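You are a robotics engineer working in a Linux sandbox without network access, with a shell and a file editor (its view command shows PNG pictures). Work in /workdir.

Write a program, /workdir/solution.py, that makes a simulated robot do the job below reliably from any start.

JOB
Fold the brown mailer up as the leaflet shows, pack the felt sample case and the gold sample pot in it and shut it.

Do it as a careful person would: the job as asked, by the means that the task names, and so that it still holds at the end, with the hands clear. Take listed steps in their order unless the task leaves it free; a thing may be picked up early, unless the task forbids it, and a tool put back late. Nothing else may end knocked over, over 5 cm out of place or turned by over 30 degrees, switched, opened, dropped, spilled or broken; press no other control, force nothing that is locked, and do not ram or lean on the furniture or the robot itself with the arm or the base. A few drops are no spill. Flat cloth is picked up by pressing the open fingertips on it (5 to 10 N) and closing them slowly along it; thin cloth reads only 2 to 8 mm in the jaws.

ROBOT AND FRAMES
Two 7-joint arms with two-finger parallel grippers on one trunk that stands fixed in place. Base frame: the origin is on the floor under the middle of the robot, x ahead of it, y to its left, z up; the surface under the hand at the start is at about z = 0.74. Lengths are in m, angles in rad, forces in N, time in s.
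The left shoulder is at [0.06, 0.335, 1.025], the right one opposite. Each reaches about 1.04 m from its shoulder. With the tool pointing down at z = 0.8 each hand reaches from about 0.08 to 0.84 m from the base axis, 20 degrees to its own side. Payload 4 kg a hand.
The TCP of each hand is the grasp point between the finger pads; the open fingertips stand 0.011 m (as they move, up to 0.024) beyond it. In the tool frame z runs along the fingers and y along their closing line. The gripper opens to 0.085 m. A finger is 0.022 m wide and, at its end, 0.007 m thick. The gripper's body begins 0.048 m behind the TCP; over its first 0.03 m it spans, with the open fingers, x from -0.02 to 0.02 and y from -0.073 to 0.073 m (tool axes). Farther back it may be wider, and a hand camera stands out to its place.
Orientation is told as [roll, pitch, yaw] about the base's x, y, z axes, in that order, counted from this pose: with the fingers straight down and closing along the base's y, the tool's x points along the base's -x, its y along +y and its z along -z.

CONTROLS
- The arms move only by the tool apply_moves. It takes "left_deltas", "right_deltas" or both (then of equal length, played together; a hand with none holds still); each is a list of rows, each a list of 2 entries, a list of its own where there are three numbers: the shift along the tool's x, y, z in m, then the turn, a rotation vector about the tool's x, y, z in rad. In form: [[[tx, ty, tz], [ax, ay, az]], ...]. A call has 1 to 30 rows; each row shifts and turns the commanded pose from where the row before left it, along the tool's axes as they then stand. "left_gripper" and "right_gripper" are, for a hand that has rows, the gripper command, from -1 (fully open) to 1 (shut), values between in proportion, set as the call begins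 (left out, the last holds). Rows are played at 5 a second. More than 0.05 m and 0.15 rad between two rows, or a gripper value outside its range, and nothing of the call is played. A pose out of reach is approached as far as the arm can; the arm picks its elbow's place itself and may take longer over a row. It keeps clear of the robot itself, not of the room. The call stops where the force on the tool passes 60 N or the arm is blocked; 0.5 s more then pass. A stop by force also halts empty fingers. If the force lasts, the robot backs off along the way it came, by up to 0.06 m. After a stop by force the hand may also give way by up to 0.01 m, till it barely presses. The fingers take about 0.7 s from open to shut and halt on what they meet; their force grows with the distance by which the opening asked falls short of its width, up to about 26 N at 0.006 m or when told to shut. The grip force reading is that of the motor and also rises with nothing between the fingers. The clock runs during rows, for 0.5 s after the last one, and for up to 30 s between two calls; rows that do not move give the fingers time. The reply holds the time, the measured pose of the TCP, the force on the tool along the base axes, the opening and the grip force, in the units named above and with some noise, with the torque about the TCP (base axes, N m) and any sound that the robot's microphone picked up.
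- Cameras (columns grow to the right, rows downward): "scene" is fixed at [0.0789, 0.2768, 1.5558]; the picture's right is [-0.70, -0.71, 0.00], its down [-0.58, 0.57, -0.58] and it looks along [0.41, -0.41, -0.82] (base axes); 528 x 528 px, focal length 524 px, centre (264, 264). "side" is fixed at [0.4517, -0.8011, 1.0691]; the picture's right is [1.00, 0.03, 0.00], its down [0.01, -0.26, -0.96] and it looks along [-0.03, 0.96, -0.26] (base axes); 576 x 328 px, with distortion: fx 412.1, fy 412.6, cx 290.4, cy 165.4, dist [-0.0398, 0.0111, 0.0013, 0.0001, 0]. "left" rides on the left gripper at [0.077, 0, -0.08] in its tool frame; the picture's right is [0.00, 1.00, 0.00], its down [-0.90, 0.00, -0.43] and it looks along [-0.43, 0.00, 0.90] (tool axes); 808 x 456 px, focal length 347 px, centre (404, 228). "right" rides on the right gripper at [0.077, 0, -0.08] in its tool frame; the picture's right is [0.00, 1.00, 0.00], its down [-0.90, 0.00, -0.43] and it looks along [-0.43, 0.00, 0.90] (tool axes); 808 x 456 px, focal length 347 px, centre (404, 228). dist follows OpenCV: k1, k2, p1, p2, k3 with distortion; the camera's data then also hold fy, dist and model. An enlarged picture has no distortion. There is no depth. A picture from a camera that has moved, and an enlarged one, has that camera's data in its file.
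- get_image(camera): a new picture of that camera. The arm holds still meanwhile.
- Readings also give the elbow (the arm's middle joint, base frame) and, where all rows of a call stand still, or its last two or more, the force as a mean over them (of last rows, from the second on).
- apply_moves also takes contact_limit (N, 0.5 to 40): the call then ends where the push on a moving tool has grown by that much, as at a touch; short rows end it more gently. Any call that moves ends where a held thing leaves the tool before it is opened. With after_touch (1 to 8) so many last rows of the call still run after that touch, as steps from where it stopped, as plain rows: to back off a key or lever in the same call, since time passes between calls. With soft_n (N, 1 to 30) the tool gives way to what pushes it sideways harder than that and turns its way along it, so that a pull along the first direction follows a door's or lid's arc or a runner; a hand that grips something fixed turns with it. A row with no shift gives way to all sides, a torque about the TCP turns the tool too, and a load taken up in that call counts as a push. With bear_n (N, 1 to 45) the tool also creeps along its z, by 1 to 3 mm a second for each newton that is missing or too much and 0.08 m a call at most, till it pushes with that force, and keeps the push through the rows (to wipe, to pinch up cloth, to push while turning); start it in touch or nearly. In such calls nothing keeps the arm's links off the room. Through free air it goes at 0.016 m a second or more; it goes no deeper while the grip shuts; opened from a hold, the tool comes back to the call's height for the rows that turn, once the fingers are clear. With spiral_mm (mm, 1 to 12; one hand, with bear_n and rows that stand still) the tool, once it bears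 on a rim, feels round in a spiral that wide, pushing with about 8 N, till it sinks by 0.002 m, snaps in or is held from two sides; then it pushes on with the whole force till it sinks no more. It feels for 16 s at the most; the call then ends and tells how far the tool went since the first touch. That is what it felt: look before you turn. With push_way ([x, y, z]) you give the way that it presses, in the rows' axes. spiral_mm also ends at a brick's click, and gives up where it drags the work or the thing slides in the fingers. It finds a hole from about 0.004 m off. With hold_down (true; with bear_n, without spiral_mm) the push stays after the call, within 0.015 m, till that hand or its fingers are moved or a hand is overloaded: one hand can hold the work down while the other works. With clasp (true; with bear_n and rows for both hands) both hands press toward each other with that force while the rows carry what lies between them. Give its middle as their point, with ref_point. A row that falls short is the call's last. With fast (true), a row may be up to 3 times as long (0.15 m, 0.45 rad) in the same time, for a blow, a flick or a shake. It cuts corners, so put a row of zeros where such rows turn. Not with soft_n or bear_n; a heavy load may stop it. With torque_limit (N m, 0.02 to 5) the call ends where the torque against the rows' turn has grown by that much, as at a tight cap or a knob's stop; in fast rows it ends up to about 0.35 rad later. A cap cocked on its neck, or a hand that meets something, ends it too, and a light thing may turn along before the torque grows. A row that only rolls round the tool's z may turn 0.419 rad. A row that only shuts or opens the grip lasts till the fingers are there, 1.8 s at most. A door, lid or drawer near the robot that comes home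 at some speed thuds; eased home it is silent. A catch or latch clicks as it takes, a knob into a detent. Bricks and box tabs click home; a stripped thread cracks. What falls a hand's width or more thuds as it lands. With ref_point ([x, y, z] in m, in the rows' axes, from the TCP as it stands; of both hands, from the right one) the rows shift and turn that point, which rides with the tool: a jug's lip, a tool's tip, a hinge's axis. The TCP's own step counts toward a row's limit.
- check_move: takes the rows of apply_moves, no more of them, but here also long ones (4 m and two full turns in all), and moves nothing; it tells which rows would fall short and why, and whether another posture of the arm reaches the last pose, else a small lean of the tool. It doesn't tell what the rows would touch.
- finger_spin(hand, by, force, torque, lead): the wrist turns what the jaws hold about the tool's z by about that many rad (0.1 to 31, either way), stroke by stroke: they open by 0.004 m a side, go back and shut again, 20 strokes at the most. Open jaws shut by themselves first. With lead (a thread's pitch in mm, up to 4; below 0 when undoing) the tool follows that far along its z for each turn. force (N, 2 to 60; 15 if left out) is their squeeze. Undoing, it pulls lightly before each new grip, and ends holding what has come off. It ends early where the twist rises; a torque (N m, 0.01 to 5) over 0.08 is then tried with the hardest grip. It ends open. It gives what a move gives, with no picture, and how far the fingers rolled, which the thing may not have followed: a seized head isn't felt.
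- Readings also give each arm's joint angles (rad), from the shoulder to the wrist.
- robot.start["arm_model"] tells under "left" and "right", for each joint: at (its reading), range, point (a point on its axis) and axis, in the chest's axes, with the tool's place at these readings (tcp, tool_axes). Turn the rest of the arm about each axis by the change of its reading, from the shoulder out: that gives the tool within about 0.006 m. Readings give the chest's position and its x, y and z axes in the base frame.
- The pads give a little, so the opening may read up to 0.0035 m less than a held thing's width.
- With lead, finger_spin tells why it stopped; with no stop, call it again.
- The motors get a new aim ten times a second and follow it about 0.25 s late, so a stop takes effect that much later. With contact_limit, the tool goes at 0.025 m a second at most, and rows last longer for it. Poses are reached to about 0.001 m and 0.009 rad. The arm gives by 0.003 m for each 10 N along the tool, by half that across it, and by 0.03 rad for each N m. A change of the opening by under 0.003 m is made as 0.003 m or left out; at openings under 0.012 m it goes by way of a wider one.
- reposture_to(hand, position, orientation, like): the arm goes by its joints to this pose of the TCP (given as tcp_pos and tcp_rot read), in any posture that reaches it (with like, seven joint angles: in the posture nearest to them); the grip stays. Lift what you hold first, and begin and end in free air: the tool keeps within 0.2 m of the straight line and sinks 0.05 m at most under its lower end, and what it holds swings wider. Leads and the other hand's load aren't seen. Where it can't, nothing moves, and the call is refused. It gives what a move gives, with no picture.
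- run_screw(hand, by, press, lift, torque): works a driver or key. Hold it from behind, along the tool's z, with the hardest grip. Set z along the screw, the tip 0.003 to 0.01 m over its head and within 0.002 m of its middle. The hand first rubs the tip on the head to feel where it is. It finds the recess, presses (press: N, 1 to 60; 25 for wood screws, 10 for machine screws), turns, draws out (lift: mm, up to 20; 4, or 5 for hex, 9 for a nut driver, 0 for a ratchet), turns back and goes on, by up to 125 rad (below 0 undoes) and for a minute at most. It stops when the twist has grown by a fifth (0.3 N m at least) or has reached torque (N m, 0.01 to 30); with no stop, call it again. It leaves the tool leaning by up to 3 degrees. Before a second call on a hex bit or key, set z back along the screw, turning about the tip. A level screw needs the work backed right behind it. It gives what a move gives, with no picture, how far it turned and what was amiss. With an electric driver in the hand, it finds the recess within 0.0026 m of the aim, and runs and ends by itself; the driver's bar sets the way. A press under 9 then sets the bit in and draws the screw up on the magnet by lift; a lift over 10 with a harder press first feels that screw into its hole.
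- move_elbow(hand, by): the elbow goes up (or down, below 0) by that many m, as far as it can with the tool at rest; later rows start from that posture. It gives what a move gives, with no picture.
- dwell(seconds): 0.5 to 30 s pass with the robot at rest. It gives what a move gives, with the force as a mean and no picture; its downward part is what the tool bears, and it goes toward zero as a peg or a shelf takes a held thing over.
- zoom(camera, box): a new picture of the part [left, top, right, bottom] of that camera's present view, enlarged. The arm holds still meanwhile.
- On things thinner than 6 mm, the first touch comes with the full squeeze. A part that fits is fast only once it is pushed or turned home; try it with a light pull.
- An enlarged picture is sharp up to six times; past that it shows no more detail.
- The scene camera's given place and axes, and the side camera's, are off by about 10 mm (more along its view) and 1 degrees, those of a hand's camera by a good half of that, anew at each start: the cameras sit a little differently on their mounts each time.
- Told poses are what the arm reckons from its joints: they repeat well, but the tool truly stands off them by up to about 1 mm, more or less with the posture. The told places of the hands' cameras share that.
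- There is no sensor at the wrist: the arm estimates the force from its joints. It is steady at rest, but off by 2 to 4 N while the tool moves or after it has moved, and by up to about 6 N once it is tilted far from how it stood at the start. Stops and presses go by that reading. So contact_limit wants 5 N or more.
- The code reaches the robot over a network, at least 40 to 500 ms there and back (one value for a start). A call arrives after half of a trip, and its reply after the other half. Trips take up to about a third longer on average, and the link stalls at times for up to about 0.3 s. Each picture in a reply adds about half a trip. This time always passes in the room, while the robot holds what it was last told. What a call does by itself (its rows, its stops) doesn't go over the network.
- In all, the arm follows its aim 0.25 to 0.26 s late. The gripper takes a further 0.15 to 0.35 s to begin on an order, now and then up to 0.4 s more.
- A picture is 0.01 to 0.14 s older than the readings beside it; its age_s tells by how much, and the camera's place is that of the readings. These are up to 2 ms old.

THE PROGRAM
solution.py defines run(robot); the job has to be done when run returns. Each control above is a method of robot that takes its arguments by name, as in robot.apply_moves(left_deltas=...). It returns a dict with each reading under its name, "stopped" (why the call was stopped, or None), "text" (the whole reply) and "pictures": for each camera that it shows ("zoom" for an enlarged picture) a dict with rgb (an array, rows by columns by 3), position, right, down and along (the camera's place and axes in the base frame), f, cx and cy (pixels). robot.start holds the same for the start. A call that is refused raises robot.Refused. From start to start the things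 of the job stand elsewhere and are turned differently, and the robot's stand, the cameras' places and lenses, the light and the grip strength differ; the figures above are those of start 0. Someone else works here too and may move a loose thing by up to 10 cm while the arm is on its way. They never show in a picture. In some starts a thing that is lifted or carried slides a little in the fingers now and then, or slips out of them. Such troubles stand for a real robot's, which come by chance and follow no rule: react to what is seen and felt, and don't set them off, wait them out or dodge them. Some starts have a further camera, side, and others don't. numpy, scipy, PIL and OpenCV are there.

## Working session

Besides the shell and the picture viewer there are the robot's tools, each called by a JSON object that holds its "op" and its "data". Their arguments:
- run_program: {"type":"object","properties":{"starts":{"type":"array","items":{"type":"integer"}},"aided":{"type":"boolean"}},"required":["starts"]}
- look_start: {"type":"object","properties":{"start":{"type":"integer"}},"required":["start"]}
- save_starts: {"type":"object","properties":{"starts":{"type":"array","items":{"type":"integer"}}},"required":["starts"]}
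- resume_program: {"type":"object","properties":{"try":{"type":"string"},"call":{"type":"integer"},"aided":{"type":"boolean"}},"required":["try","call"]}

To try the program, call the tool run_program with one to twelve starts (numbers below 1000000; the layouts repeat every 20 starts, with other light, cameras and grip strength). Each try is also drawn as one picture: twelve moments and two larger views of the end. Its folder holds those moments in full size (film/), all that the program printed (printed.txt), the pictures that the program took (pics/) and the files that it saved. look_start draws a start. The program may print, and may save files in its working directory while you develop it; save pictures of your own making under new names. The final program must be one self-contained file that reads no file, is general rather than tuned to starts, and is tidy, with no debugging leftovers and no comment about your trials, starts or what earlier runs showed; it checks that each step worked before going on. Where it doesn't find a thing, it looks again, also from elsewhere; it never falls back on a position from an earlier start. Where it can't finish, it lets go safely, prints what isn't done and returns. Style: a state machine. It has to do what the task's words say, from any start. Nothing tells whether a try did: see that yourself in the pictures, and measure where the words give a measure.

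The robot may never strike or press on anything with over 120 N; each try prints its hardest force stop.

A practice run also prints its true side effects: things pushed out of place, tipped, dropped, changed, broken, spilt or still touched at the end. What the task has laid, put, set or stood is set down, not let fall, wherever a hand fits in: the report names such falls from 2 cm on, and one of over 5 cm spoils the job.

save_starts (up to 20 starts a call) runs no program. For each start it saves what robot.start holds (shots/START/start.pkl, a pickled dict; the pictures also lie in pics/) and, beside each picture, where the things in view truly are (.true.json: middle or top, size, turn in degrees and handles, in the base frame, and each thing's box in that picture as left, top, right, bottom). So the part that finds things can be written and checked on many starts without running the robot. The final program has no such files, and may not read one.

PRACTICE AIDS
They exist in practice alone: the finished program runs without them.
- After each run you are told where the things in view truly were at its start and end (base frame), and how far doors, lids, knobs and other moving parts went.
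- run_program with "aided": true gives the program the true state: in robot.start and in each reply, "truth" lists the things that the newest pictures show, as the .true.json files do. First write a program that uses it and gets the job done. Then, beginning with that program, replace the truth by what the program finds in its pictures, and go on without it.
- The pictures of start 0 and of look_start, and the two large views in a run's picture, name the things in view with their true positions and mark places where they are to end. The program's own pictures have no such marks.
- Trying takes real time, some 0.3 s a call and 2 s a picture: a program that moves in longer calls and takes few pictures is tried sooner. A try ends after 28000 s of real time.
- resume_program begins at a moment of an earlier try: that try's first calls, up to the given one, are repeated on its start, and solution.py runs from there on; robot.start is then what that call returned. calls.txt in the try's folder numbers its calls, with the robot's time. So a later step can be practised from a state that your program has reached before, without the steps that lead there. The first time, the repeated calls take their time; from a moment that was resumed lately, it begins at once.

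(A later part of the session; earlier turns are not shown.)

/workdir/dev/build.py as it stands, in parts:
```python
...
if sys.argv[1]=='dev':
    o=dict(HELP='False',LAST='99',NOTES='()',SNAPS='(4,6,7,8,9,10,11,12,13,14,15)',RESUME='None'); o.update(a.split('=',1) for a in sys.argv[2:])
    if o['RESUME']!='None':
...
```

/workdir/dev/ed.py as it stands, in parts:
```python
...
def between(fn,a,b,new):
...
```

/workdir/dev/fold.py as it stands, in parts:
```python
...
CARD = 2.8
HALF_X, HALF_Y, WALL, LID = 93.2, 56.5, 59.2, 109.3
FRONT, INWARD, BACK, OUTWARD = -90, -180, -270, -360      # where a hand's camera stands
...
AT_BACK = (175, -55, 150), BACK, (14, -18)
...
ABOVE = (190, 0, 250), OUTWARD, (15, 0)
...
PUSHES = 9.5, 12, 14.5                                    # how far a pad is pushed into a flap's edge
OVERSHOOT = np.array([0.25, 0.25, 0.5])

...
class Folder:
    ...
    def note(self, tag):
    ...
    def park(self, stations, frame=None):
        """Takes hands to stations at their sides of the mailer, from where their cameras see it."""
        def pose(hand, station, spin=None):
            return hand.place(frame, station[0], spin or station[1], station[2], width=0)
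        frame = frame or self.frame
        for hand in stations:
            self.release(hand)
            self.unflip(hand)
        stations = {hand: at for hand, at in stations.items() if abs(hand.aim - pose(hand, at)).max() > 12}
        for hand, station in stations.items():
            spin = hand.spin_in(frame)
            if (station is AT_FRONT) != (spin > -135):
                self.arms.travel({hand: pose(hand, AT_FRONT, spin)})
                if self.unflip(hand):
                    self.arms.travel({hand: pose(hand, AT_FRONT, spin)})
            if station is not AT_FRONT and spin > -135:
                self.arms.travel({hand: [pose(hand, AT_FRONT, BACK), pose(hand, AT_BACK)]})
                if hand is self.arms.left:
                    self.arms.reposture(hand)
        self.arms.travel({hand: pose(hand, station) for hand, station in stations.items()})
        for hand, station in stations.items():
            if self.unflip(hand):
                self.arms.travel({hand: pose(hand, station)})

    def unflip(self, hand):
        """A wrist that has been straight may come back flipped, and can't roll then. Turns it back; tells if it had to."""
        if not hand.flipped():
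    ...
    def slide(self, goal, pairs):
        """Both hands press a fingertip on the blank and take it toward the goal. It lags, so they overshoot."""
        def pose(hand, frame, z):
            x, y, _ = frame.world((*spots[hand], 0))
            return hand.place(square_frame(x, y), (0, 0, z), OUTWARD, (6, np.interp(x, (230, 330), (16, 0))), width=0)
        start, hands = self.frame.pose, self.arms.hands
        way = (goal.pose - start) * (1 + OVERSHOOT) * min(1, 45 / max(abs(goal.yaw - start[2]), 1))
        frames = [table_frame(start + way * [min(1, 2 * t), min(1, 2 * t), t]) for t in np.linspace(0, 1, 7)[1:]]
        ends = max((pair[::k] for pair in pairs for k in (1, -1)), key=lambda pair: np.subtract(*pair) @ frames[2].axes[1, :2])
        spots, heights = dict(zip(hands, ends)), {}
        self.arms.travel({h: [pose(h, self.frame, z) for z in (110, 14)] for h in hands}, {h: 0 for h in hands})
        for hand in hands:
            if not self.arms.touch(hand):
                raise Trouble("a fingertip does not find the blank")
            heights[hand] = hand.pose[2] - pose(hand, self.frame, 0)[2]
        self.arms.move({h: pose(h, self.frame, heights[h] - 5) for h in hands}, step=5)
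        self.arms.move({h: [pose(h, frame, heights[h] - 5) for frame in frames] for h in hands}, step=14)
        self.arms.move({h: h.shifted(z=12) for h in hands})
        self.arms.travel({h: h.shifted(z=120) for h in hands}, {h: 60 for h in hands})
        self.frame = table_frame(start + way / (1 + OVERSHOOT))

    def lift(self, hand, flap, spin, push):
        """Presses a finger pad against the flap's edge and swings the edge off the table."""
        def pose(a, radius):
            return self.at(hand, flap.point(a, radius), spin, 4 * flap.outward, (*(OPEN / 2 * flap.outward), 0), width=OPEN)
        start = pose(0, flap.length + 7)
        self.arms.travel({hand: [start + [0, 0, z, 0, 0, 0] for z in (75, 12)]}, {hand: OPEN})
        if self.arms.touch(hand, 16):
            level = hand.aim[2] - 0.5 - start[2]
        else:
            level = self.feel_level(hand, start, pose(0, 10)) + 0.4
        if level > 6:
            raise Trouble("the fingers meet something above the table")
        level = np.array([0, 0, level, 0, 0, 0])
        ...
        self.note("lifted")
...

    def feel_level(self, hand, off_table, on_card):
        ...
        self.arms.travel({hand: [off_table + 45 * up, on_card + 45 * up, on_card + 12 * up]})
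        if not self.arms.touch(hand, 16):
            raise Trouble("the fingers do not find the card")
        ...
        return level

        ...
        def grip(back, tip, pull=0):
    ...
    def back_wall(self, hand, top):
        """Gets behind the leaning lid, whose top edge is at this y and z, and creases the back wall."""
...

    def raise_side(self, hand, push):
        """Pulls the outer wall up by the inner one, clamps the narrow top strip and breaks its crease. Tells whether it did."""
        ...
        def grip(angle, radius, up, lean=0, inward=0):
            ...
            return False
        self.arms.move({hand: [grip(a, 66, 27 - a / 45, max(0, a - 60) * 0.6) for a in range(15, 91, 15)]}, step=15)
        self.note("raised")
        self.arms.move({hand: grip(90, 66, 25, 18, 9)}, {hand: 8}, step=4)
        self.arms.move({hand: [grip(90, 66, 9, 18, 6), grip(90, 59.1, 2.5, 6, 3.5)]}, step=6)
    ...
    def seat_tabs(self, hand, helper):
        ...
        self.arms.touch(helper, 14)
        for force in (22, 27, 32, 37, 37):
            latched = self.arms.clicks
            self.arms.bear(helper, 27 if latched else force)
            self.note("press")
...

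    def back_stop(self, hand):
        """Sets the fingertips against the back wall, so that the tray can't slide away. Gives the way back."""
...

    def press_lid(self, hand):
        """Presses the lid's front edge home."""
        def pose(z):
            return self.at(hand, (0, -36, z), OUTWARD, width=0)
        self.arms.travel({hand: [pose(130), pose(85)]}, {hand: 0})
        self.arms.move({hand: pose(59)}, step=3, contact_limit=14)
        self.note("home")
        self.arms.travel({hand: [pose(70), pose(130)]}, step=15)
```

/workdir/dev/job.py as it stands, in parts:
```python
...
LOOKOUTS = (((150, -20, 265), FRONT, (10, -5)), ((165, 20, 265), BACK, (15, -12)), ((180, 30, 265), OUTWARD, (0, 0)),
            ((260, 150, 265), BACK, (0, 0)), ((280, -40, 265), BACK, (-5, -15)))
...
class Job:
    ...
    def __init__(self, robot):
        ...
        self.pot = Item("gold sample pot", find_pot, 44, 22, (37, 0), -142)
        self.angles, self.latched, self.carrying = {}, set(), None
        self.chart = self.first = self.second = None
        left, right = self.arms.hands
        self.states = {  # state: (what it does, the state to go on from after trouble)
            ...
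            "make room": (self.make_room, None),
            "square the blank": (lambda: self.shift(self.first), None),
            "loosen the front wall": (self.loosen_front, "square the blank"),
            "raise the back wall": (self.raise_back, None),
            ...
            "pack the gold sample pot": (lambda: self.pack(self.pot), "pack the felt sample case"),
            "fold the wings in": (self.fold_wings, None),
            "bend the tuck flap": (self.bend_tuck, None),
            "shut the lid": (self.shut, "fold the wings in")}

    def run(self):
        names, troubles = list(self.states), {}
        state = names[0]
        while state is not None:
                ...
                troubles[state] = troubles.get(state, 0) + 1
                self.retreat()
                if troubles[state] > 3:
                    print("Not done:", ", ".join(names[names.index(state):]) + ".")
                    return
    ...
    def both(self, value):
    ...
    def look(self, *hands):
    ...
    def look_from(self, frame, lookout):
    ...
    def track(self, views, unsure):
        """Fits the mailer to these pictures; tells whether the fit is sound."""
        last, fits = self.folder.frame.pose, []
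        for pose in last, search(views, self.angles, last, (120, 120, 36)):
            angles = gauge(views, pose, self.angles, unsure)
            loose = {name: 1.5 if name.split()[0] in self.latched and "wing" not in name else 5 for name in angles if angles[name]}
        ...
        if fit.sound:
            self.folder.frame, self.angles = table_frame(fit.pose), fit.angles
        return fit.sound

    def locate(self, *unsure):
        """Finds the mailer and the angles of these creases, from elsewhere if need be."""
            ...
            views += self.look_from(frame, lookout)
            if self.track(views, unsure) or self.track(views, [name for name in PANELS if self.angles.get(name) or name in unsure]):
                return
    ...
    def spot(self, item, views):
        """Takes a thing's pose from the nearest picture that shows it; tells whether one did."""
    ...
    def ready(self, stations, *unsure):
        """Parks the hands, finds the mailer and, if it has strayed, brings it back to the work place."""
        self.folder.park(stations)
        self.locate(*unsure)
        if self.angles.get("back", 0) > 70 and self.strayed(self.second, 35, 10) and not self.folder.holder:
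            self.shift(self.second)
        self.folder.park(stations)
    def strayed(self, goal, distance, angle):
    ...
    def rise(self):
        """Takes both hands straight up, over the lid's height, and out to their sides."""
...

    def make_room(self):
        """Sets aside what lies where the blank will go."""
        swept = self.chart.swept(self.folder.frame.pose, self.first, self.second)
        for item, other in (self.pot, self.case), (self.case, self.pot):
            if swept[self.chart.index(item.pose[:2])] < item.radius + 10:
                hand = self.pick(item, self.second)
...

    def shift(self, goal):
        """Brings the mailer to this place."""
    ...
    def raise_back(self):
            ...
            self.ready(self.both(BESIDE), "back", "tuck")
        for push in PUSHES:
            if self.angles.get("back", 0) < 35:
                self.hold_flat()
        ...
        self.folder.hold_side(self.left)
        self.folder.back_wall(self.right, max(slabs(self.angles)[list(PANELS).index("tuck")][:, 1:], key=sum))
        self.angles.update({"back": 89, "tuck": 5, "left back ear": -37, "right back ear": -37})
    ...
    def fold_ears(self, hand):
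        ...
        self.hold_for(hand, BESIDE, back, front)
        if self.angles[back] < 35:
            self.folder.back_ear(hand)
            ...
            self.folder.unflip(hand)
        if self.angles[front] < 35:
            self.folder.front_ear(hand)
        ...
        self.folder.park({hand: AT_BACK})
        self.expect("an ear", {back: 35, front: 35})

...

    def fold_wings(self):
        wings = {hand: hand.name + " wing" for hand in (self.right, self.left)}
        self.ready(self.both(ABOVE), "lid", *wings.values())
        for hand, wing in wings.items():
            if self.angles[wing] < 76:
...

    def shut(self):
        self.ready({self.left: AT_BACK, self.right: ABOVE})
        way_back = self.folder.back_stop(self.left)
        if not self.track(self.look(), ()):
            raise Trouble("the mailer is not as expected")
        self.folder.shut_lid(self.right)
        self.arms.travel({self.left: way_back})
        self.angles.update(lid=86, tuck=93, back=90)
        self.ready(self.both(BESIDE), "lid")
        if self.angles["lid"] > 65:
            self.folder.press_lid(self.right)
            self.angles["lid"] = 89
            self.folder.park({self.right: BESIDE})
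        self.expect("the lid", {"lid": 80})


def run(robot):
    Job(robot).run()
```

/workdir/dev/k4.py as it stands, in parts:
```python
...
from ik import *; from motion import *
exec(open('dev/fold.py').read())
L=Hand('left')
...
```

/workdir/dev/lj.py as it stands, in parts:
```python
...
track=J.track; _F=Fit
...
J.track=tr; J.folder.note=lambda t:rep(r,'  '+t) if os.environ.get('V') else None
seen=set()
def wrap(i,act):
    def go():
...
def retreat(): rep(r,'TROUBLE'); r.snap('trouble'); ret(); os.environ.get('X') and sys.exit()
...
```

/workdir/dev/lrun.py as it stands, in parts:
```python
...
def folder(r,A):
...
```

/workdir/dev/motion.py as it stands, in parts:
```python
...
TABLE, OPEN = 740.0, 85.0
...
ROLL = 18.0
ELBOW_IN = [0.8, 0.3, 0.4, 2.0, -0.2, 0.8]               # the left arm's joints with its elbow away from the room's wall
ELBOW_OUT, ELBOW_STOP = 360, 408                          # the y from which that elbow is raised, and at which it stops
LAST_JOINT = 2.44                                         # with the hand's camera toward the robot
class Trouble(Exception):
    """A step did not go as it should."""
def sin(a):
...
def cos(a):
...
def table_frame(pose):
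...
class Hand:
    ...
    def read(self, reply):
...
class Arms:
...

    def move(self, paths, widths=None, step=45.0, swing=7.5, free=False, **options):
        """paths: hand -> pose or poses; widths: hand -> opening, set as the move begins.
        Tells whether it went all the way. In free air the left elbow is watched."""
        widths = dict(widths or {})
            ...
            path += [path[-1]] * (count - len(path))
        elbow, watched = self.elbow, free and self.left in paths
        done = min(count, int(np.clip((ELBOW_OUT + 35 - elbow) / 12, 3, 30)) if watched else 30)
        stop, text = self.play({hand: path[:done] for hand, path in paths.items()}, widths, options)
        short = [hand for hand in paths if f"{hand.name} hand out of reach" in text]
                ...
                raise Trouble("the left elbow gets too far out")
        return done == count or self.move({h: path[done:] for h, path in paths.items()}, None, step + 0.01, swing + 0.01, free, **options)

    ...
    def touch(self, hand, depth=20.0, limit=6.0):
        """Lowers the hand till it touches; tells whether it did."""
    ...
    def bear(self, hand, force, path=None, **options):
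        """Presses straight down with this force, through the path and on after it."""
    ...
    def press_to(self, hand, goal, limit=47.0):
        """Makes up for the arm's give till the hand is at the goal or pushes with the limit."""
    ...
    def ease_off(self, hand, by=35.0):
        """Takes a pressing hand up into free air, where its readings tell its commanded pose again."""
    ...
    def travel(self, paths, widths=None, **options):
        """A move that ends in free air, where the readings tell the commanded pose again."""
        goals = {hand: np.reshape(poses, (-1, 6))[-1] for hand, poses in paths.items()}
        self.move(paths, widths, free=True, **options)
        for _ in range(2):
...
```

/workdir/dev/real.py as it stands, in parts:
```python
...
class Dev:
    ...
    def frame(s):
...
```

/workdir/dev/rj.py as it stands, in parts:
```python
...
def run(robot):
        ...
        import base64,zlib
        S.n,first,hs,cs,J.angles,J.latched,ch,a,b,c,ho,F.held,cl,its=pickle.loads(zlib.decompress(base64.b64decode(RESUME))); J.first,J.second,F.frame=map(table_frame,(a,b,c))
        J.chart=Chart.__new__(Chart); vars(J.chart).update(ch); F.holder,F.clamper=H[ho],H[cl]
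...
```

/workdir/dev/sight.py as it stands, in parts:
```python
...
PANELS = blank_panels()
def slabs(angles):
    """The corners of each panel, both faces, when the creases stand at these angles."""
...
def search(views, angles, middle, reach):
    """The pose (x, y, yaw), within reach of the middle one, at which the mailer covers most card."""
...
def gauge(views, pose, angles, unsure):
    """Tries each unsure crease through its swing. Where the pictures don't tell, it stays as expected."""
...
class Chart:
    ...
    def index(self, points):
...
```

```bash
cd /workdir && python - <<'EOF'
import sys; sys.path.insert(0,'dev'); from ed import *
# motion
sub('motion','ELBOW_IN = [0.8, 0.3, 0.4, 2.0, -0.2, 0.8] ','ELBOW_IN = [1.1, 0.3, 0.7, 2.2, -0.3, 0.6] ')
sub('motion','ELBOW_OUT, ELBOW_STOP = 360, 408 ','ELBOW_OUT, ELBOW_STOP = 355, 408 ')
sub('motion','swing=7.5, free=False, **options):','swing=7.5, **options):')
sub('motion','Tells whether it went all the way. In free air the left elbow is watched.','Tells whether it went all the way. The left elbow is watched: with a straight wrist it swings out fast.')
sub('motion','''        elbow, watched = self.elbow, free and self.left in paths
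        done = min(count, int(np.clip((ELBOW_OUT + 35 - elbow) / 12, 3, 30)) if watched else 30)
''','''        elbow, watched = self.elbow, self.left in paths and not options
        rate = np.interp(abs(self.left.joints[5]), (0.6, 1.1), (22, 12))
        done = min(count, int(np.clip((ELBOW_STOP - elbow) / rate, 2, 30)) if watched else 30)
''')
sub('motion','swing + 0.01, free, **options)','swing + 0.01, **options)')
sub('motion','self.move(paths, widths, free=True, **options)','self.move(paths, widths, **options)')
# fold
sub('fold','''        frame = frame or self.frame
        for hand in stations:''','''        frame, opened = frame or self.frame, [hand for hand, at in stations.items() if at[1] == OUTWARD]
        for hand in stations:''')
sub('fold','''                self.arms.travel({hand: pose(hand, station)})

''','''                self.arms.travel({hand: pose(hand, station)})
        self.arms.move({}, {hand: OPEN for hand in opened if hand.width < OPEN})

''')
sub('fold','''        if self.arms.touch(hand, 16):
            level''','''        if self.arms.touch(hand):
            level''')
sub('fold','''        if not self.arms.touch(hand, 16):''','''        if not self.arms.touch(hand):''')
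sub('fold','''        self.arms.move({hand: [grip(a, 66, 27 - a / 45, max(0, a - 60) * 0.6) for a in range(15, 91, 15)]}, step=15)
        self.note("raised")
''','''        self.arms.move({hand: [grip(a, 66, 27 - a / 25, max(0, a - 60) * 0.6) for a in range(15, 91, 15)]}, step=15)
        self.arms.move({hand: grip(90, 66, 20, 18)}, step=2)
        self.note("raised")
''')
sub('fold','grip(90, 66, 25, 18, 9)}, {hand: 8}','grip(90, 66, 22, 18, 8)}, {hand: 8}')
sub('fold','''        for force in (22, 27, 32, 37, 37):
            latched = self.arms.clicks
''','''        for force in (22, 27, 32, 37, 37, 37, 37):
            latched = self.arms.clicks
''')
sub('fold','''    def raise_side(self, hand, push):''','''    def flatten_side(self, hand):
        """Presses a half-raised side wall back on the table."""
        path = [self.at(hand, (x, -12, z), BACK, (10, -8), width=0) for x, z in ((130, 125), (135, 60), (148, 20), (150, 7))]
        self.arms.travel({hand: path + path[-2::-1]}, {hand: 0}, step=20)

    def raise_side(self, hand, push):''')
between('fold','    def back_stop(self, hand):','    def press_lid','''    def stop_pose(self, hand, at=(22, HALF_Y + CARD / 2, 48), lean=50):
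        return self.at(hand, at, BACK, (lean, 12), (0, -11, 0), width=0)

    def back_stop(self, hand):
        """Sets the fingertips against the back wall, so that the tray can't slide away. Gives the way back."""
        way = [self.stop_pose(hand, *step) for step in (((165, 20, 110), 25), ((140, 85, 55), 36), ((35, 75, 48), 50))]
        self.arms.travel({hand: way + [self.stop_pose(hand)]}, {hand: 0}, step=30)
        return way[::-1]

    def shut_lid(self, hand, stop):
        """The front finger folds the tuck flap in and draws it down; the rear one follows on the lid."""
        def front(angle, radius, lean=0):
            at = -20, HALF_Y - radius * cos(angle), 60.6 + radius * sin(angle)
            return self.at(hand, at, OUTWARD, (0, lean), (0, -31, 0), width=62)

        def rear(y, z):
            return self.at(hand, (-20, y, z), OUTWARD, (0, -11), (0, OPEN / 2, 0), width=OPEN)
        self.arms.travel({hand: [front(94, 205), front(97, 160)]}, {hand: 62})
        self.arms.move({hand: [front(*way) for way in ((88, 134), (76, 124), (57, 124), (45, 122), (33, 112), (25, TUCK_IN))]}, step=8)
        self.note("closing")
        backward = np.r_[self.frame.axes[:, 1], 0, 0, 0]
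        for _ in range(2):
            self.arms.press_to(hand, front(25, TUCK_IN) + backward * (backward @ (stop.pose - self.stop_pose(stop))), 14)
        self.note("bent")
        more = hand.aim - front(25, TUCK_IN)
        self.arms.move({hand: [front(angle, TUCK_IN + out, lean) + more for angle, out, lean in ((17, 0, -5), (9, 0, -9), (3, 3, -12))]}, step=6)
        self.note("closing")
        self.arms.move({hand: [rear(12, 76)] * 2}, {hand: OPEN})
        self.arms.move({hand: [rear(8, 68), rear(4, 60)]}, step=4)
        self.note("pressed")
        self.arms.move({hand: [rear(4, 66), rear(4, 75)]}, step=3)
        self.arms.travel({hand: rear(4, 150)})

    def stand_lid_up(self, hand, holder, edge):
        """One hand holds a side wall down; the other pushes the lid back by the tuck flap's edge, at this y and z."""
        def hold(x, z):
            return self.at(holder, (x, -40, z), BACK, (45, -8), (6.7, 0, 0), width=0)

        def push(angle, out=0):
            at = -25, HALF_Y - (radius + out) * sin(angle), 40 + radius * cos(angle)
            return self.at(hand, at, OUTWARD, (10, -10), (0, 6.7, 0), width=0)
        radius, start = np.hypot(*(edge - (HALF_Y, 60.6))), np.degrees(np.arctan2(HALF_Y - edge[0], edge[1] - 60.6))
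        self.arms.travel({holder: [hold(150, 110), hold(91.5, 76)]}, {holder: 0}, step=25)
        if not self.arms.touch(holder):
            raise Trouble("the holding hand does not find the side wall")
        self.arms.bear(holder, 22)
        self.note("held")
        before = push(start) - np.r_[25 * self.frame.axes[:, 1], 0, 0, 0]
        self.arms.travel({hand: [np.r_[before[:2], hand.aim[2], before[3:]], before]}, {hand: 0})
        self.note("before")
        self.arms.move({hand: [push(angle) for angle in np.linspace(start, -22, 9)]}, step=14)
        self.note("back")
        self.arms.travel({hand: [push(0), push(25), push(25) + [0, 0, 80, 0, 0, 0], self.at(hand, *ABOVE, width=0)]}, step=25)
        self.arms.ease_off(holder, 20)
        self.arms.travel({holder: hold(150, 110)})

''')
between('fold','    def press_lid','@@@','''    def press_lid(self, hand):
        """Presses the lid's front edge down. Tells whether it got home."""
        def pose(z):
            return self.at(hand, (0, -36, z), OUTWARD, width=0)
        self.arms.travel({hand: [pose(150), pose(88)]}, {hand: 0})
        self.arms.move({hand: pose(56)}, step=3, contact_limit=14)
        home = hand.pose[2] < pose(67)[2]
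        self.note("home")
        self.arms.travel({hand: [pose(70), pose(150)]}, step=15)
        return home
''') if False else None
s=open('dev/fold.py').read(); s=s[:s.index('    def press_lid')]+'''    def press_lid(self, hand):
        """Presses the lid's front edge down. Tells whether it got home."""
        def pose(z):
            return self.at(hand, (0, -36, z), OUTWARD, width=0)
        self.arms.travel({hand: [pose(150), pose(88)]}, {hand: 0})
        self.arms.move({hand: pose(57)}, step=3, contact_limit=14)
        home = hand.pose[2] < pose(67)[2]
        self.note("home")
        self.arms.travel({hand: [pose(70), pose(150)]}, step=15)
        return home
'''; open('dev/fold.py','w').write(s)
sub('fold','''OVERSHOOT =''','''TUCK_IN = 101                                             # from the lid's hinge to the finger that steers the tuck flap
OVERSHOOT =''')
# job
sub('job','''        self.angles, self.latched, self.carrying = {}, set(), None
''','''        self.angles, self.latched, self.carrying = {}, set(), None
        self.in_work = self.upset = ()                  # the creases being folded, and those to gauge anew after trouble
''')
sub('job','''            "square the blank": (lambda: self.shift(self.first), None),
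''','''            "square the blank": (self.square, None),
''')
sub('job','''            "fold the wings in": (self.fold_wings, None),
            "bend the tuck flap": (self.bend_tuck, None),
            "shut the lid": (self.shut, "fold the wings in")}''','''            "stand the lid up": (self.stand_lid_up, None),
            "fold the wings in": (self.fold_wings, None),
            "bend the tuck flap": (self.bend_tuck, None),
            "shut the lid": (self.shut, "stand the lid up")}''')
sub('job','''                self.retreat()
                if troubles''','''                self.retreat()
                self.upset = self.in_work
                if troubles''')
sub('job','''        last, fits = self.folder.frame.pose, []
        for pose in last, search(views, self.angles, last, (120, 120, 36)):
            angles = gauge(views, pose, self.angles, unsure)''','''        last, fits, unsure = self.folder.frame.pose, [], list(dict.fromkeys([*self.upset, *unsure]))
        for pose in last, search(views, self.angles, last, (120, 120, 36)):
            angles = gauge(views, pose, self.angles, unsure)''')
sub('job','''            self.folder.frame, self.angles = table_frame(fit.pose), fit.angles
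''','''            self.folder.frame, self.angles, self.upset = table_frame(fit.pose), fit.angles, ()
''')
sub('job','''        self.folder.park(stations)
        self.locate(*unsure)
''','''        self.in_work = unsure or self.in_work
        self.folder.park(stations)
        self.locate(*unsure)
''')
sub('job','''    def make_room(self):
        """Sets aside what lies where the blank will go."""''','''    def make_room(self, margin=10):
        """Sets aside what lies where the blank will go."""''')
sub('job','< item.radius + 10:','< item.radius + margin:')
sub('job','''    def shift(self, goal):''','''    def square(self):
        """Slides the blank to its first place and makes sure that nothing has got in its way meanwhile."""
        self.shift(self.first)
        self.rise()
        views = self.look_from(self.first, LOOKOUTS[3])
        for item in self.case, self.pot:
            self.spot(item, views)
        self.make_room(-5)

    def shift(self, goal):''')
sub('job','''            "loosen the front wall": (self.loosen_front, "square the blank"),''','''            "loosen the front wall": (self.loosen_front, "square the blank"),''')
sub('job','if self.angles[back] < 35:','if self.angles[back] < 15:')
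sub('job','if self.angles[front] < 35:','if self.angles[front] < 15:')
sub('job','{back: 35, front: 35}','{back: 15, front: 15}')
sub('job','''        for push in PUSHES:
            if self.angles[top] < 25 and''','''        if self.angles[top] < 25 and self.angles[outer] > 22:
            self.folder.flatten_side(hand)
            self.angles[outer] = 10
        for push in PUSHES:
            if self.angles[top] < 25 and''')
between('job','''    def fold_wings(self):''','''        for hand, wing in wings''','''    def tuck_edge(self):
        """The y and z of the tuck flap's free edge."""
        return slabs(self.angles)[list(PANELS).index("tuck")][3, 1:]

    def stand_lid_up(self):
        """A lid whose tuck flap has missed the tray stays half open, and has to start afresh."""
        self.ready(self.both(ABOVE), "lid", "tuck")
        if 15 < self.angles["lid"] < 65:
            self.folder.park({self.right: AT_BACK})
            self.folder.stand_lid_up(self.left, self.right, self.tuck_edge())
            self.angles["lid"] = -5
            self.ready(self.both(ABOVE), "lid", "tuck")
            if self.angles["lid"] > 15:
                raise Trouble("the lid did not stay up")

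    def fold_wings(self):
        wings = {hand: hand.name + " wing" for hand in (self.right, self.left)}
        self.ready(self.both(ABOVE), *wings.values())
''')
sub('job','''self.folder.back_wall(self.right, max(slabs(self.angles)[list(PANELS).index("tuck")][:, 1:], key=sum))''','''self.folder.back_wall(self.right, self.tuck_edge())''')
between('job','''    def shut(self):''','''

def run(''','''    def shut(self):
        if self.angles["lid"] < 65:
            self.ready({self.left: AT_BACK, self.right: ABOVE})
            way_back = self.folder.back_stop(self.left)
            self.track(self.look(self.right), ())
            self.folder.shut_lid(self.right, self.left)
            self.arms.travel({self.left: way_back})
        self.check_lid(65)
        if not self.folder.press_lid(self.right):
            raise Trouble("the lid does not go home")
        self.check_lid(78)

    def check_lid(self, least):
        """Takes the lid for sprung half open unless the pictures show it down this far."""
        self.angles.update(lid=48, tuck=55)
        self.ready(self.both(ABOVE), "lid", "tuck")
        if self.angles["lid"] < least:
            raise Trouble("the lid did not stay shut")
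''')
sub('rj',"SNAPS","SNAPS") if False else None
sub('build',"SNAPS='(4,6,7,8,9,10,11,12,13,14,15)',","SNAPS='(4,7,8,10,12,15,16)',FIRST='None',PATCH='\"\"',")
sub('rj',"    seen=set()\n","    if FIRST is not None: first=FIRST\n    exec(PATCH,globals(),dict(J=J,F=F,A=A,S=S,log=log,line=line,snap=snap))\n    seen=set()\n")
EOF
grep -n "fold the wings in\|first" dev/lj.py | head; ls /tmp/j14_*; (V=1 timeout 560 python dev/lj.py 14 2>&1 | bash /tmp/flt > /tmp/l14.txt); grep -v "^  [a-z]" /tmp/l14.txt | cut -c1-170 | head -70; tail -40 /tmp/l14.txt | cut -c1-220
```

```text
1:"""local run of the job: lj.py layout [first state index] [last]"""
17:    pickle.dump((r.state(),[vars(h) for h in(L,R)],[vars(J.cameras[h]) for h in(L,R)],J.angles,J.latched,J.chart,J.first,J.second,F.frame,nm(F.holder),F.held,nm(F.clamper),[(t.pose,nm(t.hand)) for t in(J.case,J.pot)]),open(f'/tmp/j{n}_{i}.pk','wb'))
19:    F=J.folder; st,hs,cs,J.angles,J.latched,J.chart,J.first,J.second,F.frame,ho,F.held,cl,its=pickle.load(open(f'/tmp/j{n}_{a}.pk','rb')); r.restore(st); J.arms.take(r.start); H={None:None,'left':L,'right':R}
/tmp/j14_0.pk
/tmp/j14_1.pk
/tmp/j14_10.pk
/tmp/j14_11.pk
/tmp/j14_12.pk
/tmp/j14_13.pk
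/tmp/j14_14.pk
/tmp/j14_15.pk
/tmp/j14_2.pk
/tmp/j14_3.pk
/tmp/j14_4.pk
/tmp/j14_5.pk
/tmp/j14_6.pk
/tmp/j14_7.pk
/tmp/j14_8.pk
/tmp/j14_9.pk
0 ind the things t14 [466 -18] -97  | 
1 make room t33 [466 -18] -97  | 
2 uare the blank t57 [357 -55] -92  | 
    see True [-0.  -0.2  0. ] [27]
3 the front wall t77 [358 -55] -91 front27 | 
    see True [ 0.3 -0.   0. ] [62, 0]
    see True [ 0.1  0.1 -0. ] [85]
4  the back wall t123 [357 -56] -92 front28 back85 tuck-2 rbe-45 lbe-45 | 
5 the work place t142 [459 -55] -90 front28 back83 tuck-2 rbe-45 lbe-45 | 
    see True [-0.   0.2  0.1] [27]
    see True [0.2 0.1 0. ] [88]
6 the front wall t168 [460 -55] -90 front88 back83 tuck-3 rfe-45 rbe-44 lfe-45 lbe-44 | Rback1:front=1
    see True [-0.1  0.   0. ] [-45, -44]
    see True [-0.  -0.3  0. ] [73, 74]
7  right ears in t194 [460 -55] -90 front83 back84 tuck-3 rfe75 rbe69 lfe-45 lbe-44 | Rfoll1:rfe=1 Rback1:rfe=1
    see True [-0.  -0.3  0. ] [0, 0, 0]
8  right wall in t253 [467 -56] -90 front85 back85 tuck-3 lfe-44 lbe-44 | Lback0:rtop=24
    see True [-0.7 -0.3 -0.2] [-44, -44]
    see True [-0.4  0.2 -0. ] [-44, -43]
    see True [-0.3  0.2 -0. ] [74, 75]
9 e left ears in t291 [467 -55] -90 front81 back86 tuck-3 lfe73 lbe69 | Lknuckle0:lfe=2 Lfoll0:lfe=2 Lback0:lfe=1
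    see True [-0.3  0.2 -0. ] [0, 0, 0]
10 e left wall in t352 [462 -55] -90 front83 back85 tuck-3 | 
11 lt sample case t383 [474 -50] -83 front84 back85 tuck-3 | 
12 old sample pot t413 [485 -41] -76 front83 back85 tuck-3 | 
    see True [ 0.3  0.  -0.1] [-1, -2]
13 and the lid up t442 [464 -54] -89 front84 back85 tuck-3 | 
    see True [ 0.2  0.  -0. ] [0, 0]
    see True [-0. -0. -0.] [91, 91]
14 d the wings in t489 [470 -52] -87 front85 back81 tuck-3 rwing90 lwing91 | 
    see True [ 0.2 -0.  -0. ] [0, -3]
    see True [ 0.3 -0.  -0. ] [46]
15  the tuck flap t516 [472 -51] -86 front85 back86 lid-3 tuck45 rwing90 lwing90 | 
    see True [0.1 0.  0. ] [40, 63]
Trouble at 'shut the lid': the lid did not stay shut
TROUBLE    t549 [462 -48] -84 front81 back92 lid40 tuck64 rwing89 lwing89 | 
    see True [-0.1  0.2 -0. ] [40, 63]
    see True [ 0.5  0.1 -0. ] [-2, 62]
13 and the lid up t581 [463 -46] -83 front82 back82 tuck61 rwing89 lwing89 | Lback0:tuck=0
    see True [ 0.4  0.1 -0. ] [91, 90]
    see True [ 0.4  0.1 -0. ] [91, 90]
14 d the wings in t581 [463 -46] -83 front82 back82 tuck61 rwing89 lwing89 | 
    see True [ 0.4  0.1 -0. ] [-2, 62]
15  the tuck flap t581 [463 -46] -83 front82 back82 tuck61 rwing89 lwing89 | 
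    see True [ 0.2 -0.   0. ] [40, 63]
Trouble at 'shut the lid': the lid did not stay shut
TROUBLE    t613 [453 -44] -81 front81 back92 lid40 tuck64 rwing89 lwing89 | 
    see True [-0.   0.1  0. ] [40, 63]
    see True [ 0.4  0.1 -0. ] [-2, 62]
13 and the lid up t645 [454 -43] -80 front82 back82 tuck61 rwing89 lwing89 | Lback0:tuck=0
    see True [ 0.3  0.1 -0. ] [90, 90]
    see True [ 0.3  0.1 -0. ] [90, 90]
14 d the wings in t645 [454 -43] -80 front82 back82 tuck61 rwing89 lwing89 | 
    see True [ 0.3  0.1 -0. ] [-2, 62]
15  the tuck flap t645 [454 -43] -80 front82 back82 tuck61 rwing89 lwing89 | 
    see True [0.2 0.  0. ] [40, 63]
Trouble at 'shut the lid': the side wall is not between the fingers
TROUBLE    t684 [458 -21] -78 front81 back90 lid54 tuck80 rwing89 lwing89 | Rback1:tuck=1 Rfoll1:tuck=1
    see True [-0.  -0.1  0. ] [40, 63]
Trouble at 'stand the lid up': the side wall is not between the fingers
TROUBLE    t708 [472   1] -78 front81 back90 lid54 tuck80 rwing89 lwing89 | Rfoll1:tuck=1 Rback1:tuck=2 !Lelb=370 !Rmiss=36
    see True [-0.   0.1  0. ] [40, 63]
Trouble at 'stand the lid up': the side wall is not between the fingers
TROUBLE    t728 [485  22] -78 front81 back90 lid54 tuck81 rwing89 lwing89 | Rfoll1:tuck=1 Rback1:tuck=1 !Lelb=375
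    see True [ 0.  0. -0.] [40, 63]
Trouble at 'stand the lid up': the side wall is not between the fingers
TROUBLE    t748 [499  43] -78 front81 back90 lid54 tuck80 rwing89 lwing89 | Rfoll1:tuck=2 Rback1:tuck=2 !Lelb=368
    see True [ 0. -0. -0.] [40, 63]
Trouble at 'stand the lid up': the side wall is not between the fingers
TROUBLE    t769 [512  64] -77 front81 back90 lid54 tuck81 rwing89 lwing89 | Rfoll1:tuck=2 Rback1:tuck=2 !Lelb=358
    see True [ 0.4  0.1 -0. ] [-2, 62]
15  the tuck flap t581 [463 -46] -83 front82 back82 tuck61 rwing89 lwing89 | 
  closing  t596 [466 -45] -82 front82 back92 lid45 tuck109 rwing89 lwing89 | 
  bent     t597 [466 -45] -82 front82 back92 lid41 tuck116 rwing89 lwing89 | 
  closing  t599 [466 -44] -82 front82 back92 lid63 tuck115 rwing89 lwing89 | 
  pressed  t602 [459 -41] -81 front81 back92 lid77 tuck95 rwing89 lwing89 | 
    see True [ 0.2 -0.   0. ] [40, 63]
Trouble at 'shut the lid': the lid did not stay shut
TROUBLE    t613 [453 -44] -81 front81 back92 lid40 tuck64 rwing89 lwing89 | 
    see True [-0.   0.1  0. ] [40, 63]
  held     t626 [453 -43] -81 front82 back92 lid40 tuck63 rwing89 lwing89 | 
  before   t629 [453 -43] -81 front82 back92 lid40 tuck63 rwing89 lwing89 | 
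  back     t633 [453 -43] -81 front82 back81 lid-25 tuck51 rwing89 lwing89 | Lback0:tuck=1
    see True [ 0.4  0.1 -0. ] [-2, 62]
13 and the lid up t645 [454 -43] -80 front82 back82 tuck61 rwing89 lwing89 | Lback0:tuck=0
    see True [ 0.3  0.1 -0. ] [90, 90]
    see True [ 0.3  0.1 -0. ] [90, 90]
14 d the wings in t645 [454 -43] -80 front82 back82 tuck61 rwing89 lwing89 | 
    see True [ 0.3  0.1 -0. ] [-2, 62]
15  the tuck flap t645 [454 -43] -80 front82 back82 tuck61 rwing89 lwing89 | 
  closing  t662 [457 -41] -79 front82 back92 lid45 tuck109 rwing89 lwing89 | Lknuckle0:lid=1 !Lelb=384
  bent     t663 [457 -41] -79 front82 back92 lid42 tuck116 rwing89 lwing89 | 
  closing  t665 [456 -40] -79 front82 back92 lid63 tuck115 rwing89 lwing89 | 
  pressed  t667 [450 -38] -78 front81 back92 lid77 tuck95 rwing89 lwing89 | 
    see True [0.2 0.  0. ] [40, 63]
Trouble at 'shut the lid': the side wall is not between the fingers
TROUBLE    t684 [458 -21] -78 front81 back90 lid54 tuck80 rwing89 lwing89 | Rback1:tuck=1 Rfoll1:tuck=1
    see True [-0.  -0.1  0. ] [40, 63]
Trouble at 'stand the lid up': the side wall is not between the fingers
TROUBLE    t708 [472   1] -78 front81 back90 lid54 tuck80 rwing89 lwing89 | Rfoll1:tuck=1 Rback1:tuck=2 !Lelb=370 !Rmiss=36
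    see True [-0.   0.1  0. ] [40, 63]
Trouble at 'stand the lid up': the side wall is not between the fingers
TROUBLE    t728 [485  22] -78 front81 back90 lid54 tuck81 rwing89 lwing89 | Rfoll1:tuck=1 Rback1:tuck=1 !Lelb=375
    see True [ 0.  0. -0.] [40, 63]
Trouble at 'stand the lid up': the side wall is not between the fingers
TROUBLE    t748 [499  43] -78 front81 back90 lid54 tuck80 rwing89 lwing89 | Rfoll1:tuck=2 Rback1:tuck=2 !Lelb=368
    see True [ 0. -0. -0.] [40, 63]
Trouble at 'stand the lid up': the side wall is not between the fingers
TROUBLE    t769 [512  64] -77 front81 back90 lid54 tuck81 rwing89 lwing89 | Rfoll1:tuck=2 Rback1:tuck=2 !Lelb=358
Not done: stand the lid up, fold the wings in, bend the tuck flap, shut the lid.
```

```bash
cd /workdir && python - <<'EOF'
import sys; sys.path.insert(0,'dev'); from ed import *
sub('job','''        if self.angles.get("back", 0) > 70 and self.strayed(self.second, 35, 10) and not self.folder.holder:
''','''        movable = self.angles.get("back", 0) > 70 and self.angles["lid"] < 15 and not self.folder.holder
        if movable and self.strayed(self.second, 35, 10):
''')
sub('job','self.angles, self.latched, self.carrying = {}, set(), None','self.angles, self.latched, self.carrying = dict.fromkeys(PANELS, 0), set(), None')
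import re
s=open('dev/job.py').read(); s=re.sub(r'self\.angles\.get\(([^,()]+), 0\)',r'self.angles[\1]',s).replace('self.angles.get(name) or','self.angles[name] or'); open('dev/job.py','w').write(s)
sub('rj',"J.first,J.second,F.frame=map(table_frame,(a,b,c))","J.first,J.second,F.frame=map(table_frame,(a,b,c)); J.angles={**dict.fromkeys(PANELS,0),**J.angles}")
EOF
grep -n "angles.get" dev/job.py; python dev/build.py dev RESUME=runs/038_start120/state15.pkl FIRST=13 'NOTES=("closing","bent","pressed","held","before","back","home")' 'SNAPS=(16,)'
```

```text
resume at call 438
1681 lines
```

{"op": "resume_program", "data": {"try": "038_start120", "call": 438, "aided": true}}

```text
start 120: the program ran to its end; ended at 820 s after 49 calls; force stops 0; side effects: none; picture: runs/039_start120/film.png
truly, at the start (base frame, m): brown mailer middle [0.378, -0.091, 0.741], turned -81.0 degrees; felt sample case middle [0.473, 0.232, 0.748], turned 121.0 degrees; brown mailer inside top [0.382, -0.09, 0.743], turned -81.0 degrees; gold sample pot middle [0.528, -0.282, 0.748], turned -175.0 degrees; brown mailer left lid wing middle [0.53, 0.039, 0.741], turned to 0.0 degrees (shut 90.0, open 0.0); brown mailer left back ear middle [0.443, 0.036, 0.741], turned to 0.0 degrees (shut 90.0, open 0.0); brown mailer right back ear middle [0.48, -0.191, 0.741], turned to 0.0 degrees (shut 90.0, open 0.0); brown mailer right inner wall middle [0.409, -0.277, 0.741], turned to 0.0 degrees (shut 90.0, open 0.0); brown mailer right wall top middle [0.403, -0.245, 0.741], turned to 0.0 degrees (shut 90.0, open 0.0); brown mailer right outer wall middle [0.398, -0.212, 0.741], turned to -0.0 degrees (shut 90.0, open 0.0); brown mailer right lid wing middle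 [0.564, -0.165, 0.741], turned to 0.0 degrees (shut 90.0, open 0.0); brown mailer left inner wall middle [0.347, 0.094, 0.741], turned to 0.0 degrees (shut 90.0, open 0.0); brown mailer left wall top middle [0.352, 0.063, 0.741], turned to 0.0 degrees (shut 90.0, open 0.0); brown mailer lid middle [0.546, -0.063, 0.741], turned to -0.0 degrees (shut 90.0, open 0.0); brown mailer left outer wall middle [0.358, 0.03, 0.741], turned to -0.0 degrees (shut 90.0, open 0.0); brown mailer tuck flap middle [0.626, -0.05, 0.741], turned to -0.0 degrees (shut 90.0, open 0.0)
truly, at the end (base frame, m): brown mailer middle [0.454, -0.054, 0.741], turned -87.0 degrees; felt sample case middle [0.454, -0.026, 0.751], turned 23.0 degrees; brown mailer inside top [0.458, -0.053, 0.743], turned -87.0 degrees; gold sample pot middle [0.456, -0.092, 0.751], turned -136.0 degrees; brown mailer left wall top middle [0.449, 0.036, 0.8], turned to 90.5 degrees (shut 90.0, open 0.0); brown mailer right wall top middle [0.458, -0.144, 0.801], turned to 88.1 degrees (shut 90.0, open 0.0); brown mailer left lid wing middle [0.45, 0.028, 0.777], turned to 91.2 degrees (shut 90.0, open 0.0); brown mailer left outer wall middle [0.449, 0.04, 0.771], turned to 89.5 degrees (shut 90.0, open 0.0); brown mailer right outer wall middle [0.458, -0.147, 0.771], turned to 89.5 degrees (shut 90.0, open 0.0); brown mailer right lid wing middle [0.458, -0.135, 0.776], turned to 90.9 degrees (shut 90.0, open 0.0); brown mailer left inner wall middle [0.449, 0.033, 0.771], turned to 88.8 degrees (shut 90.0, open 0.0); brown mailer right inner wall middle [0.458, -0.14, 0.772], turned to 91.2 degrees (shut 90.0, open 0.0); brown mailer left back ear middle [0.48, 0.038, 0.769], turned to 89.5 degrees (shut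 90.0, open 0.0); brown mailer right front ear middle [0.426, -0.145, 0.77], turned to 89.5 degrees (shut 90.0, open 0.0); brown mailer right back ear middle [0.489, -0.142, 0.769], turned to 89.5 degrees (shut 90.0, open 0.0); brown mailer left front ear middle [0.417, 0.035, 0.77], turned to 89.5 degrees (shut 90.0, open 0.0)
truly, parts that move: brown mailer left lid wing turns from 90 (shut) to 0 (open) degrees: 0 at the start, -1.5 to 172 on the way, 91.2 at the end; brown mailer left back ear turns from 90 (shut) to 0 (open) degrees: 0 at the start, -76.8 to 132.9 on the way, 89.5 at the end; brown mailer right back ear turns from 90 (shut) to 0 (open) degrees: 0 at the start, -76.8 to 131.7 on the way, 89.5 at the end; brown mailer right inner wall turns from 90 (shut) to 0 (open) degrees: 0 at the start, -12.2 to 111.6 on the way, 91.2 at the end; brown mailer right wall top turns from 90 (shut) to 0 (open) degrees: 0 at the start, -3.4 to 95 on the way, 88.1 at the end; brown mailer right outer wall turns from 90 (shut) to 0 (open) degrees: -0 at the start, -0.1 to 91 on the way, 89.5 at the end; brown mailer right lid wing turns from 90 (shut) to 0 (open) degrees: 0 at the start, 0 to 172 on the way, 90.9 at the end; brown mailer left inner wall turns from 90 (shut) to 0 (open) degrees: 0 at the start, -11.5 to 109.7 on the way, 88.8 at the end
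Done: the mailer is folded, packed and shut.
```

```bash
cd /workdir; ls runs | tail -8; cat runs/039_start120/log.txt | bash /tmp/lg | head -100
```

```text
037_start117
038_start120
038_start123
038_start125
038_start135
038_start136
038_start137
039_start120
13 d the lid up #441 t746 [460 -56] -87.0 0 lid-7 tuck44 rwing91 lwing91 L[0,-1,2]w85 R[1,1,-1]w85 E270 q6 [1.2 1.3]
    see #443 True 1 [1.6 0.9 0.3] n346 e0.9 b0.004 d0.2 1.5s rwing(78,91)
    see #445 True 1 [1.7 0.8 0.3] n340 e0.9 b0.004 d0.2 1.9s rwing(77,91)
14 the wings in #445 t746 [460 -56] -87.0 0 lid-7 tuck44 rwing91 lwing91 L[0,-1,2]w85 R[1,1,-1]w85 E0 q6 [9 9]
15 he tuck flap #447 t746 [460 -56] -87.0 0 lid-7 tuck44 rwing91 lwing91 L[0,-1,2]w85 R[1,1,-1]w85 E0 q6 [9 9]
  # 454 move_e l E 345 [-0.   1.  -0.3  1.5 -0.7  0.9  0.4]
    see #457 True 1 [ 2.7  1.  -0.7] n196 e0.7 b0.000 d0.3 0.6s
  closing  #461 t778 [464 -54] -88.0 0 lid52 tuck105 rwing91 lwing91 L[6,0,4]w0 R[-5,1,4]w63 E365 q6 [0.3 1. ]
  bent     #464 t780 [464 -54] -88.0 0 lid51 tuck117 rwing91 lwing91 L[6,0,3]w0 R[-6,0,4]w63 E344 q6 [0.8 1. ]
  closing  #466 t784 [463 -55] -87.0 0 lid59 tuck118 rwing91 lwing91 L[6,0,3]w0 R[-1,1,6]w63 E344 q6 [0.8 0.5]
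  pressed  #469 t787 [455 -54] -87.0 0 lid88 tuck91 rwing91 lwing91 L[2,1,2]w0 R[2,2,3]w85 E343 q6 [0.8 0.5]
    see #478 True 1 [1.4 0.9 0.1] n466 e0.7 b0.000 d0.2 1.9s rwing(65,91)
  home     #481 t810 [454 -54] -87.0 0 lid91 tuck88 rwing91 lwing91 L[0,0,2]w85 R[0,0,4]w0 E345 q6 [0.8 0.5]
    see #486 True 1 [1.3 0.7 0.1] n461 e0.8 b0.000 d0.2 1.5s rwing(64,91)
16 shut the lid #487 t818 [454 -54] -87.0 0 rwing91 lwing91 L[0,2,1]w85 R[1,2,-1]w85 E275 q6 [1.2 1. ]
```

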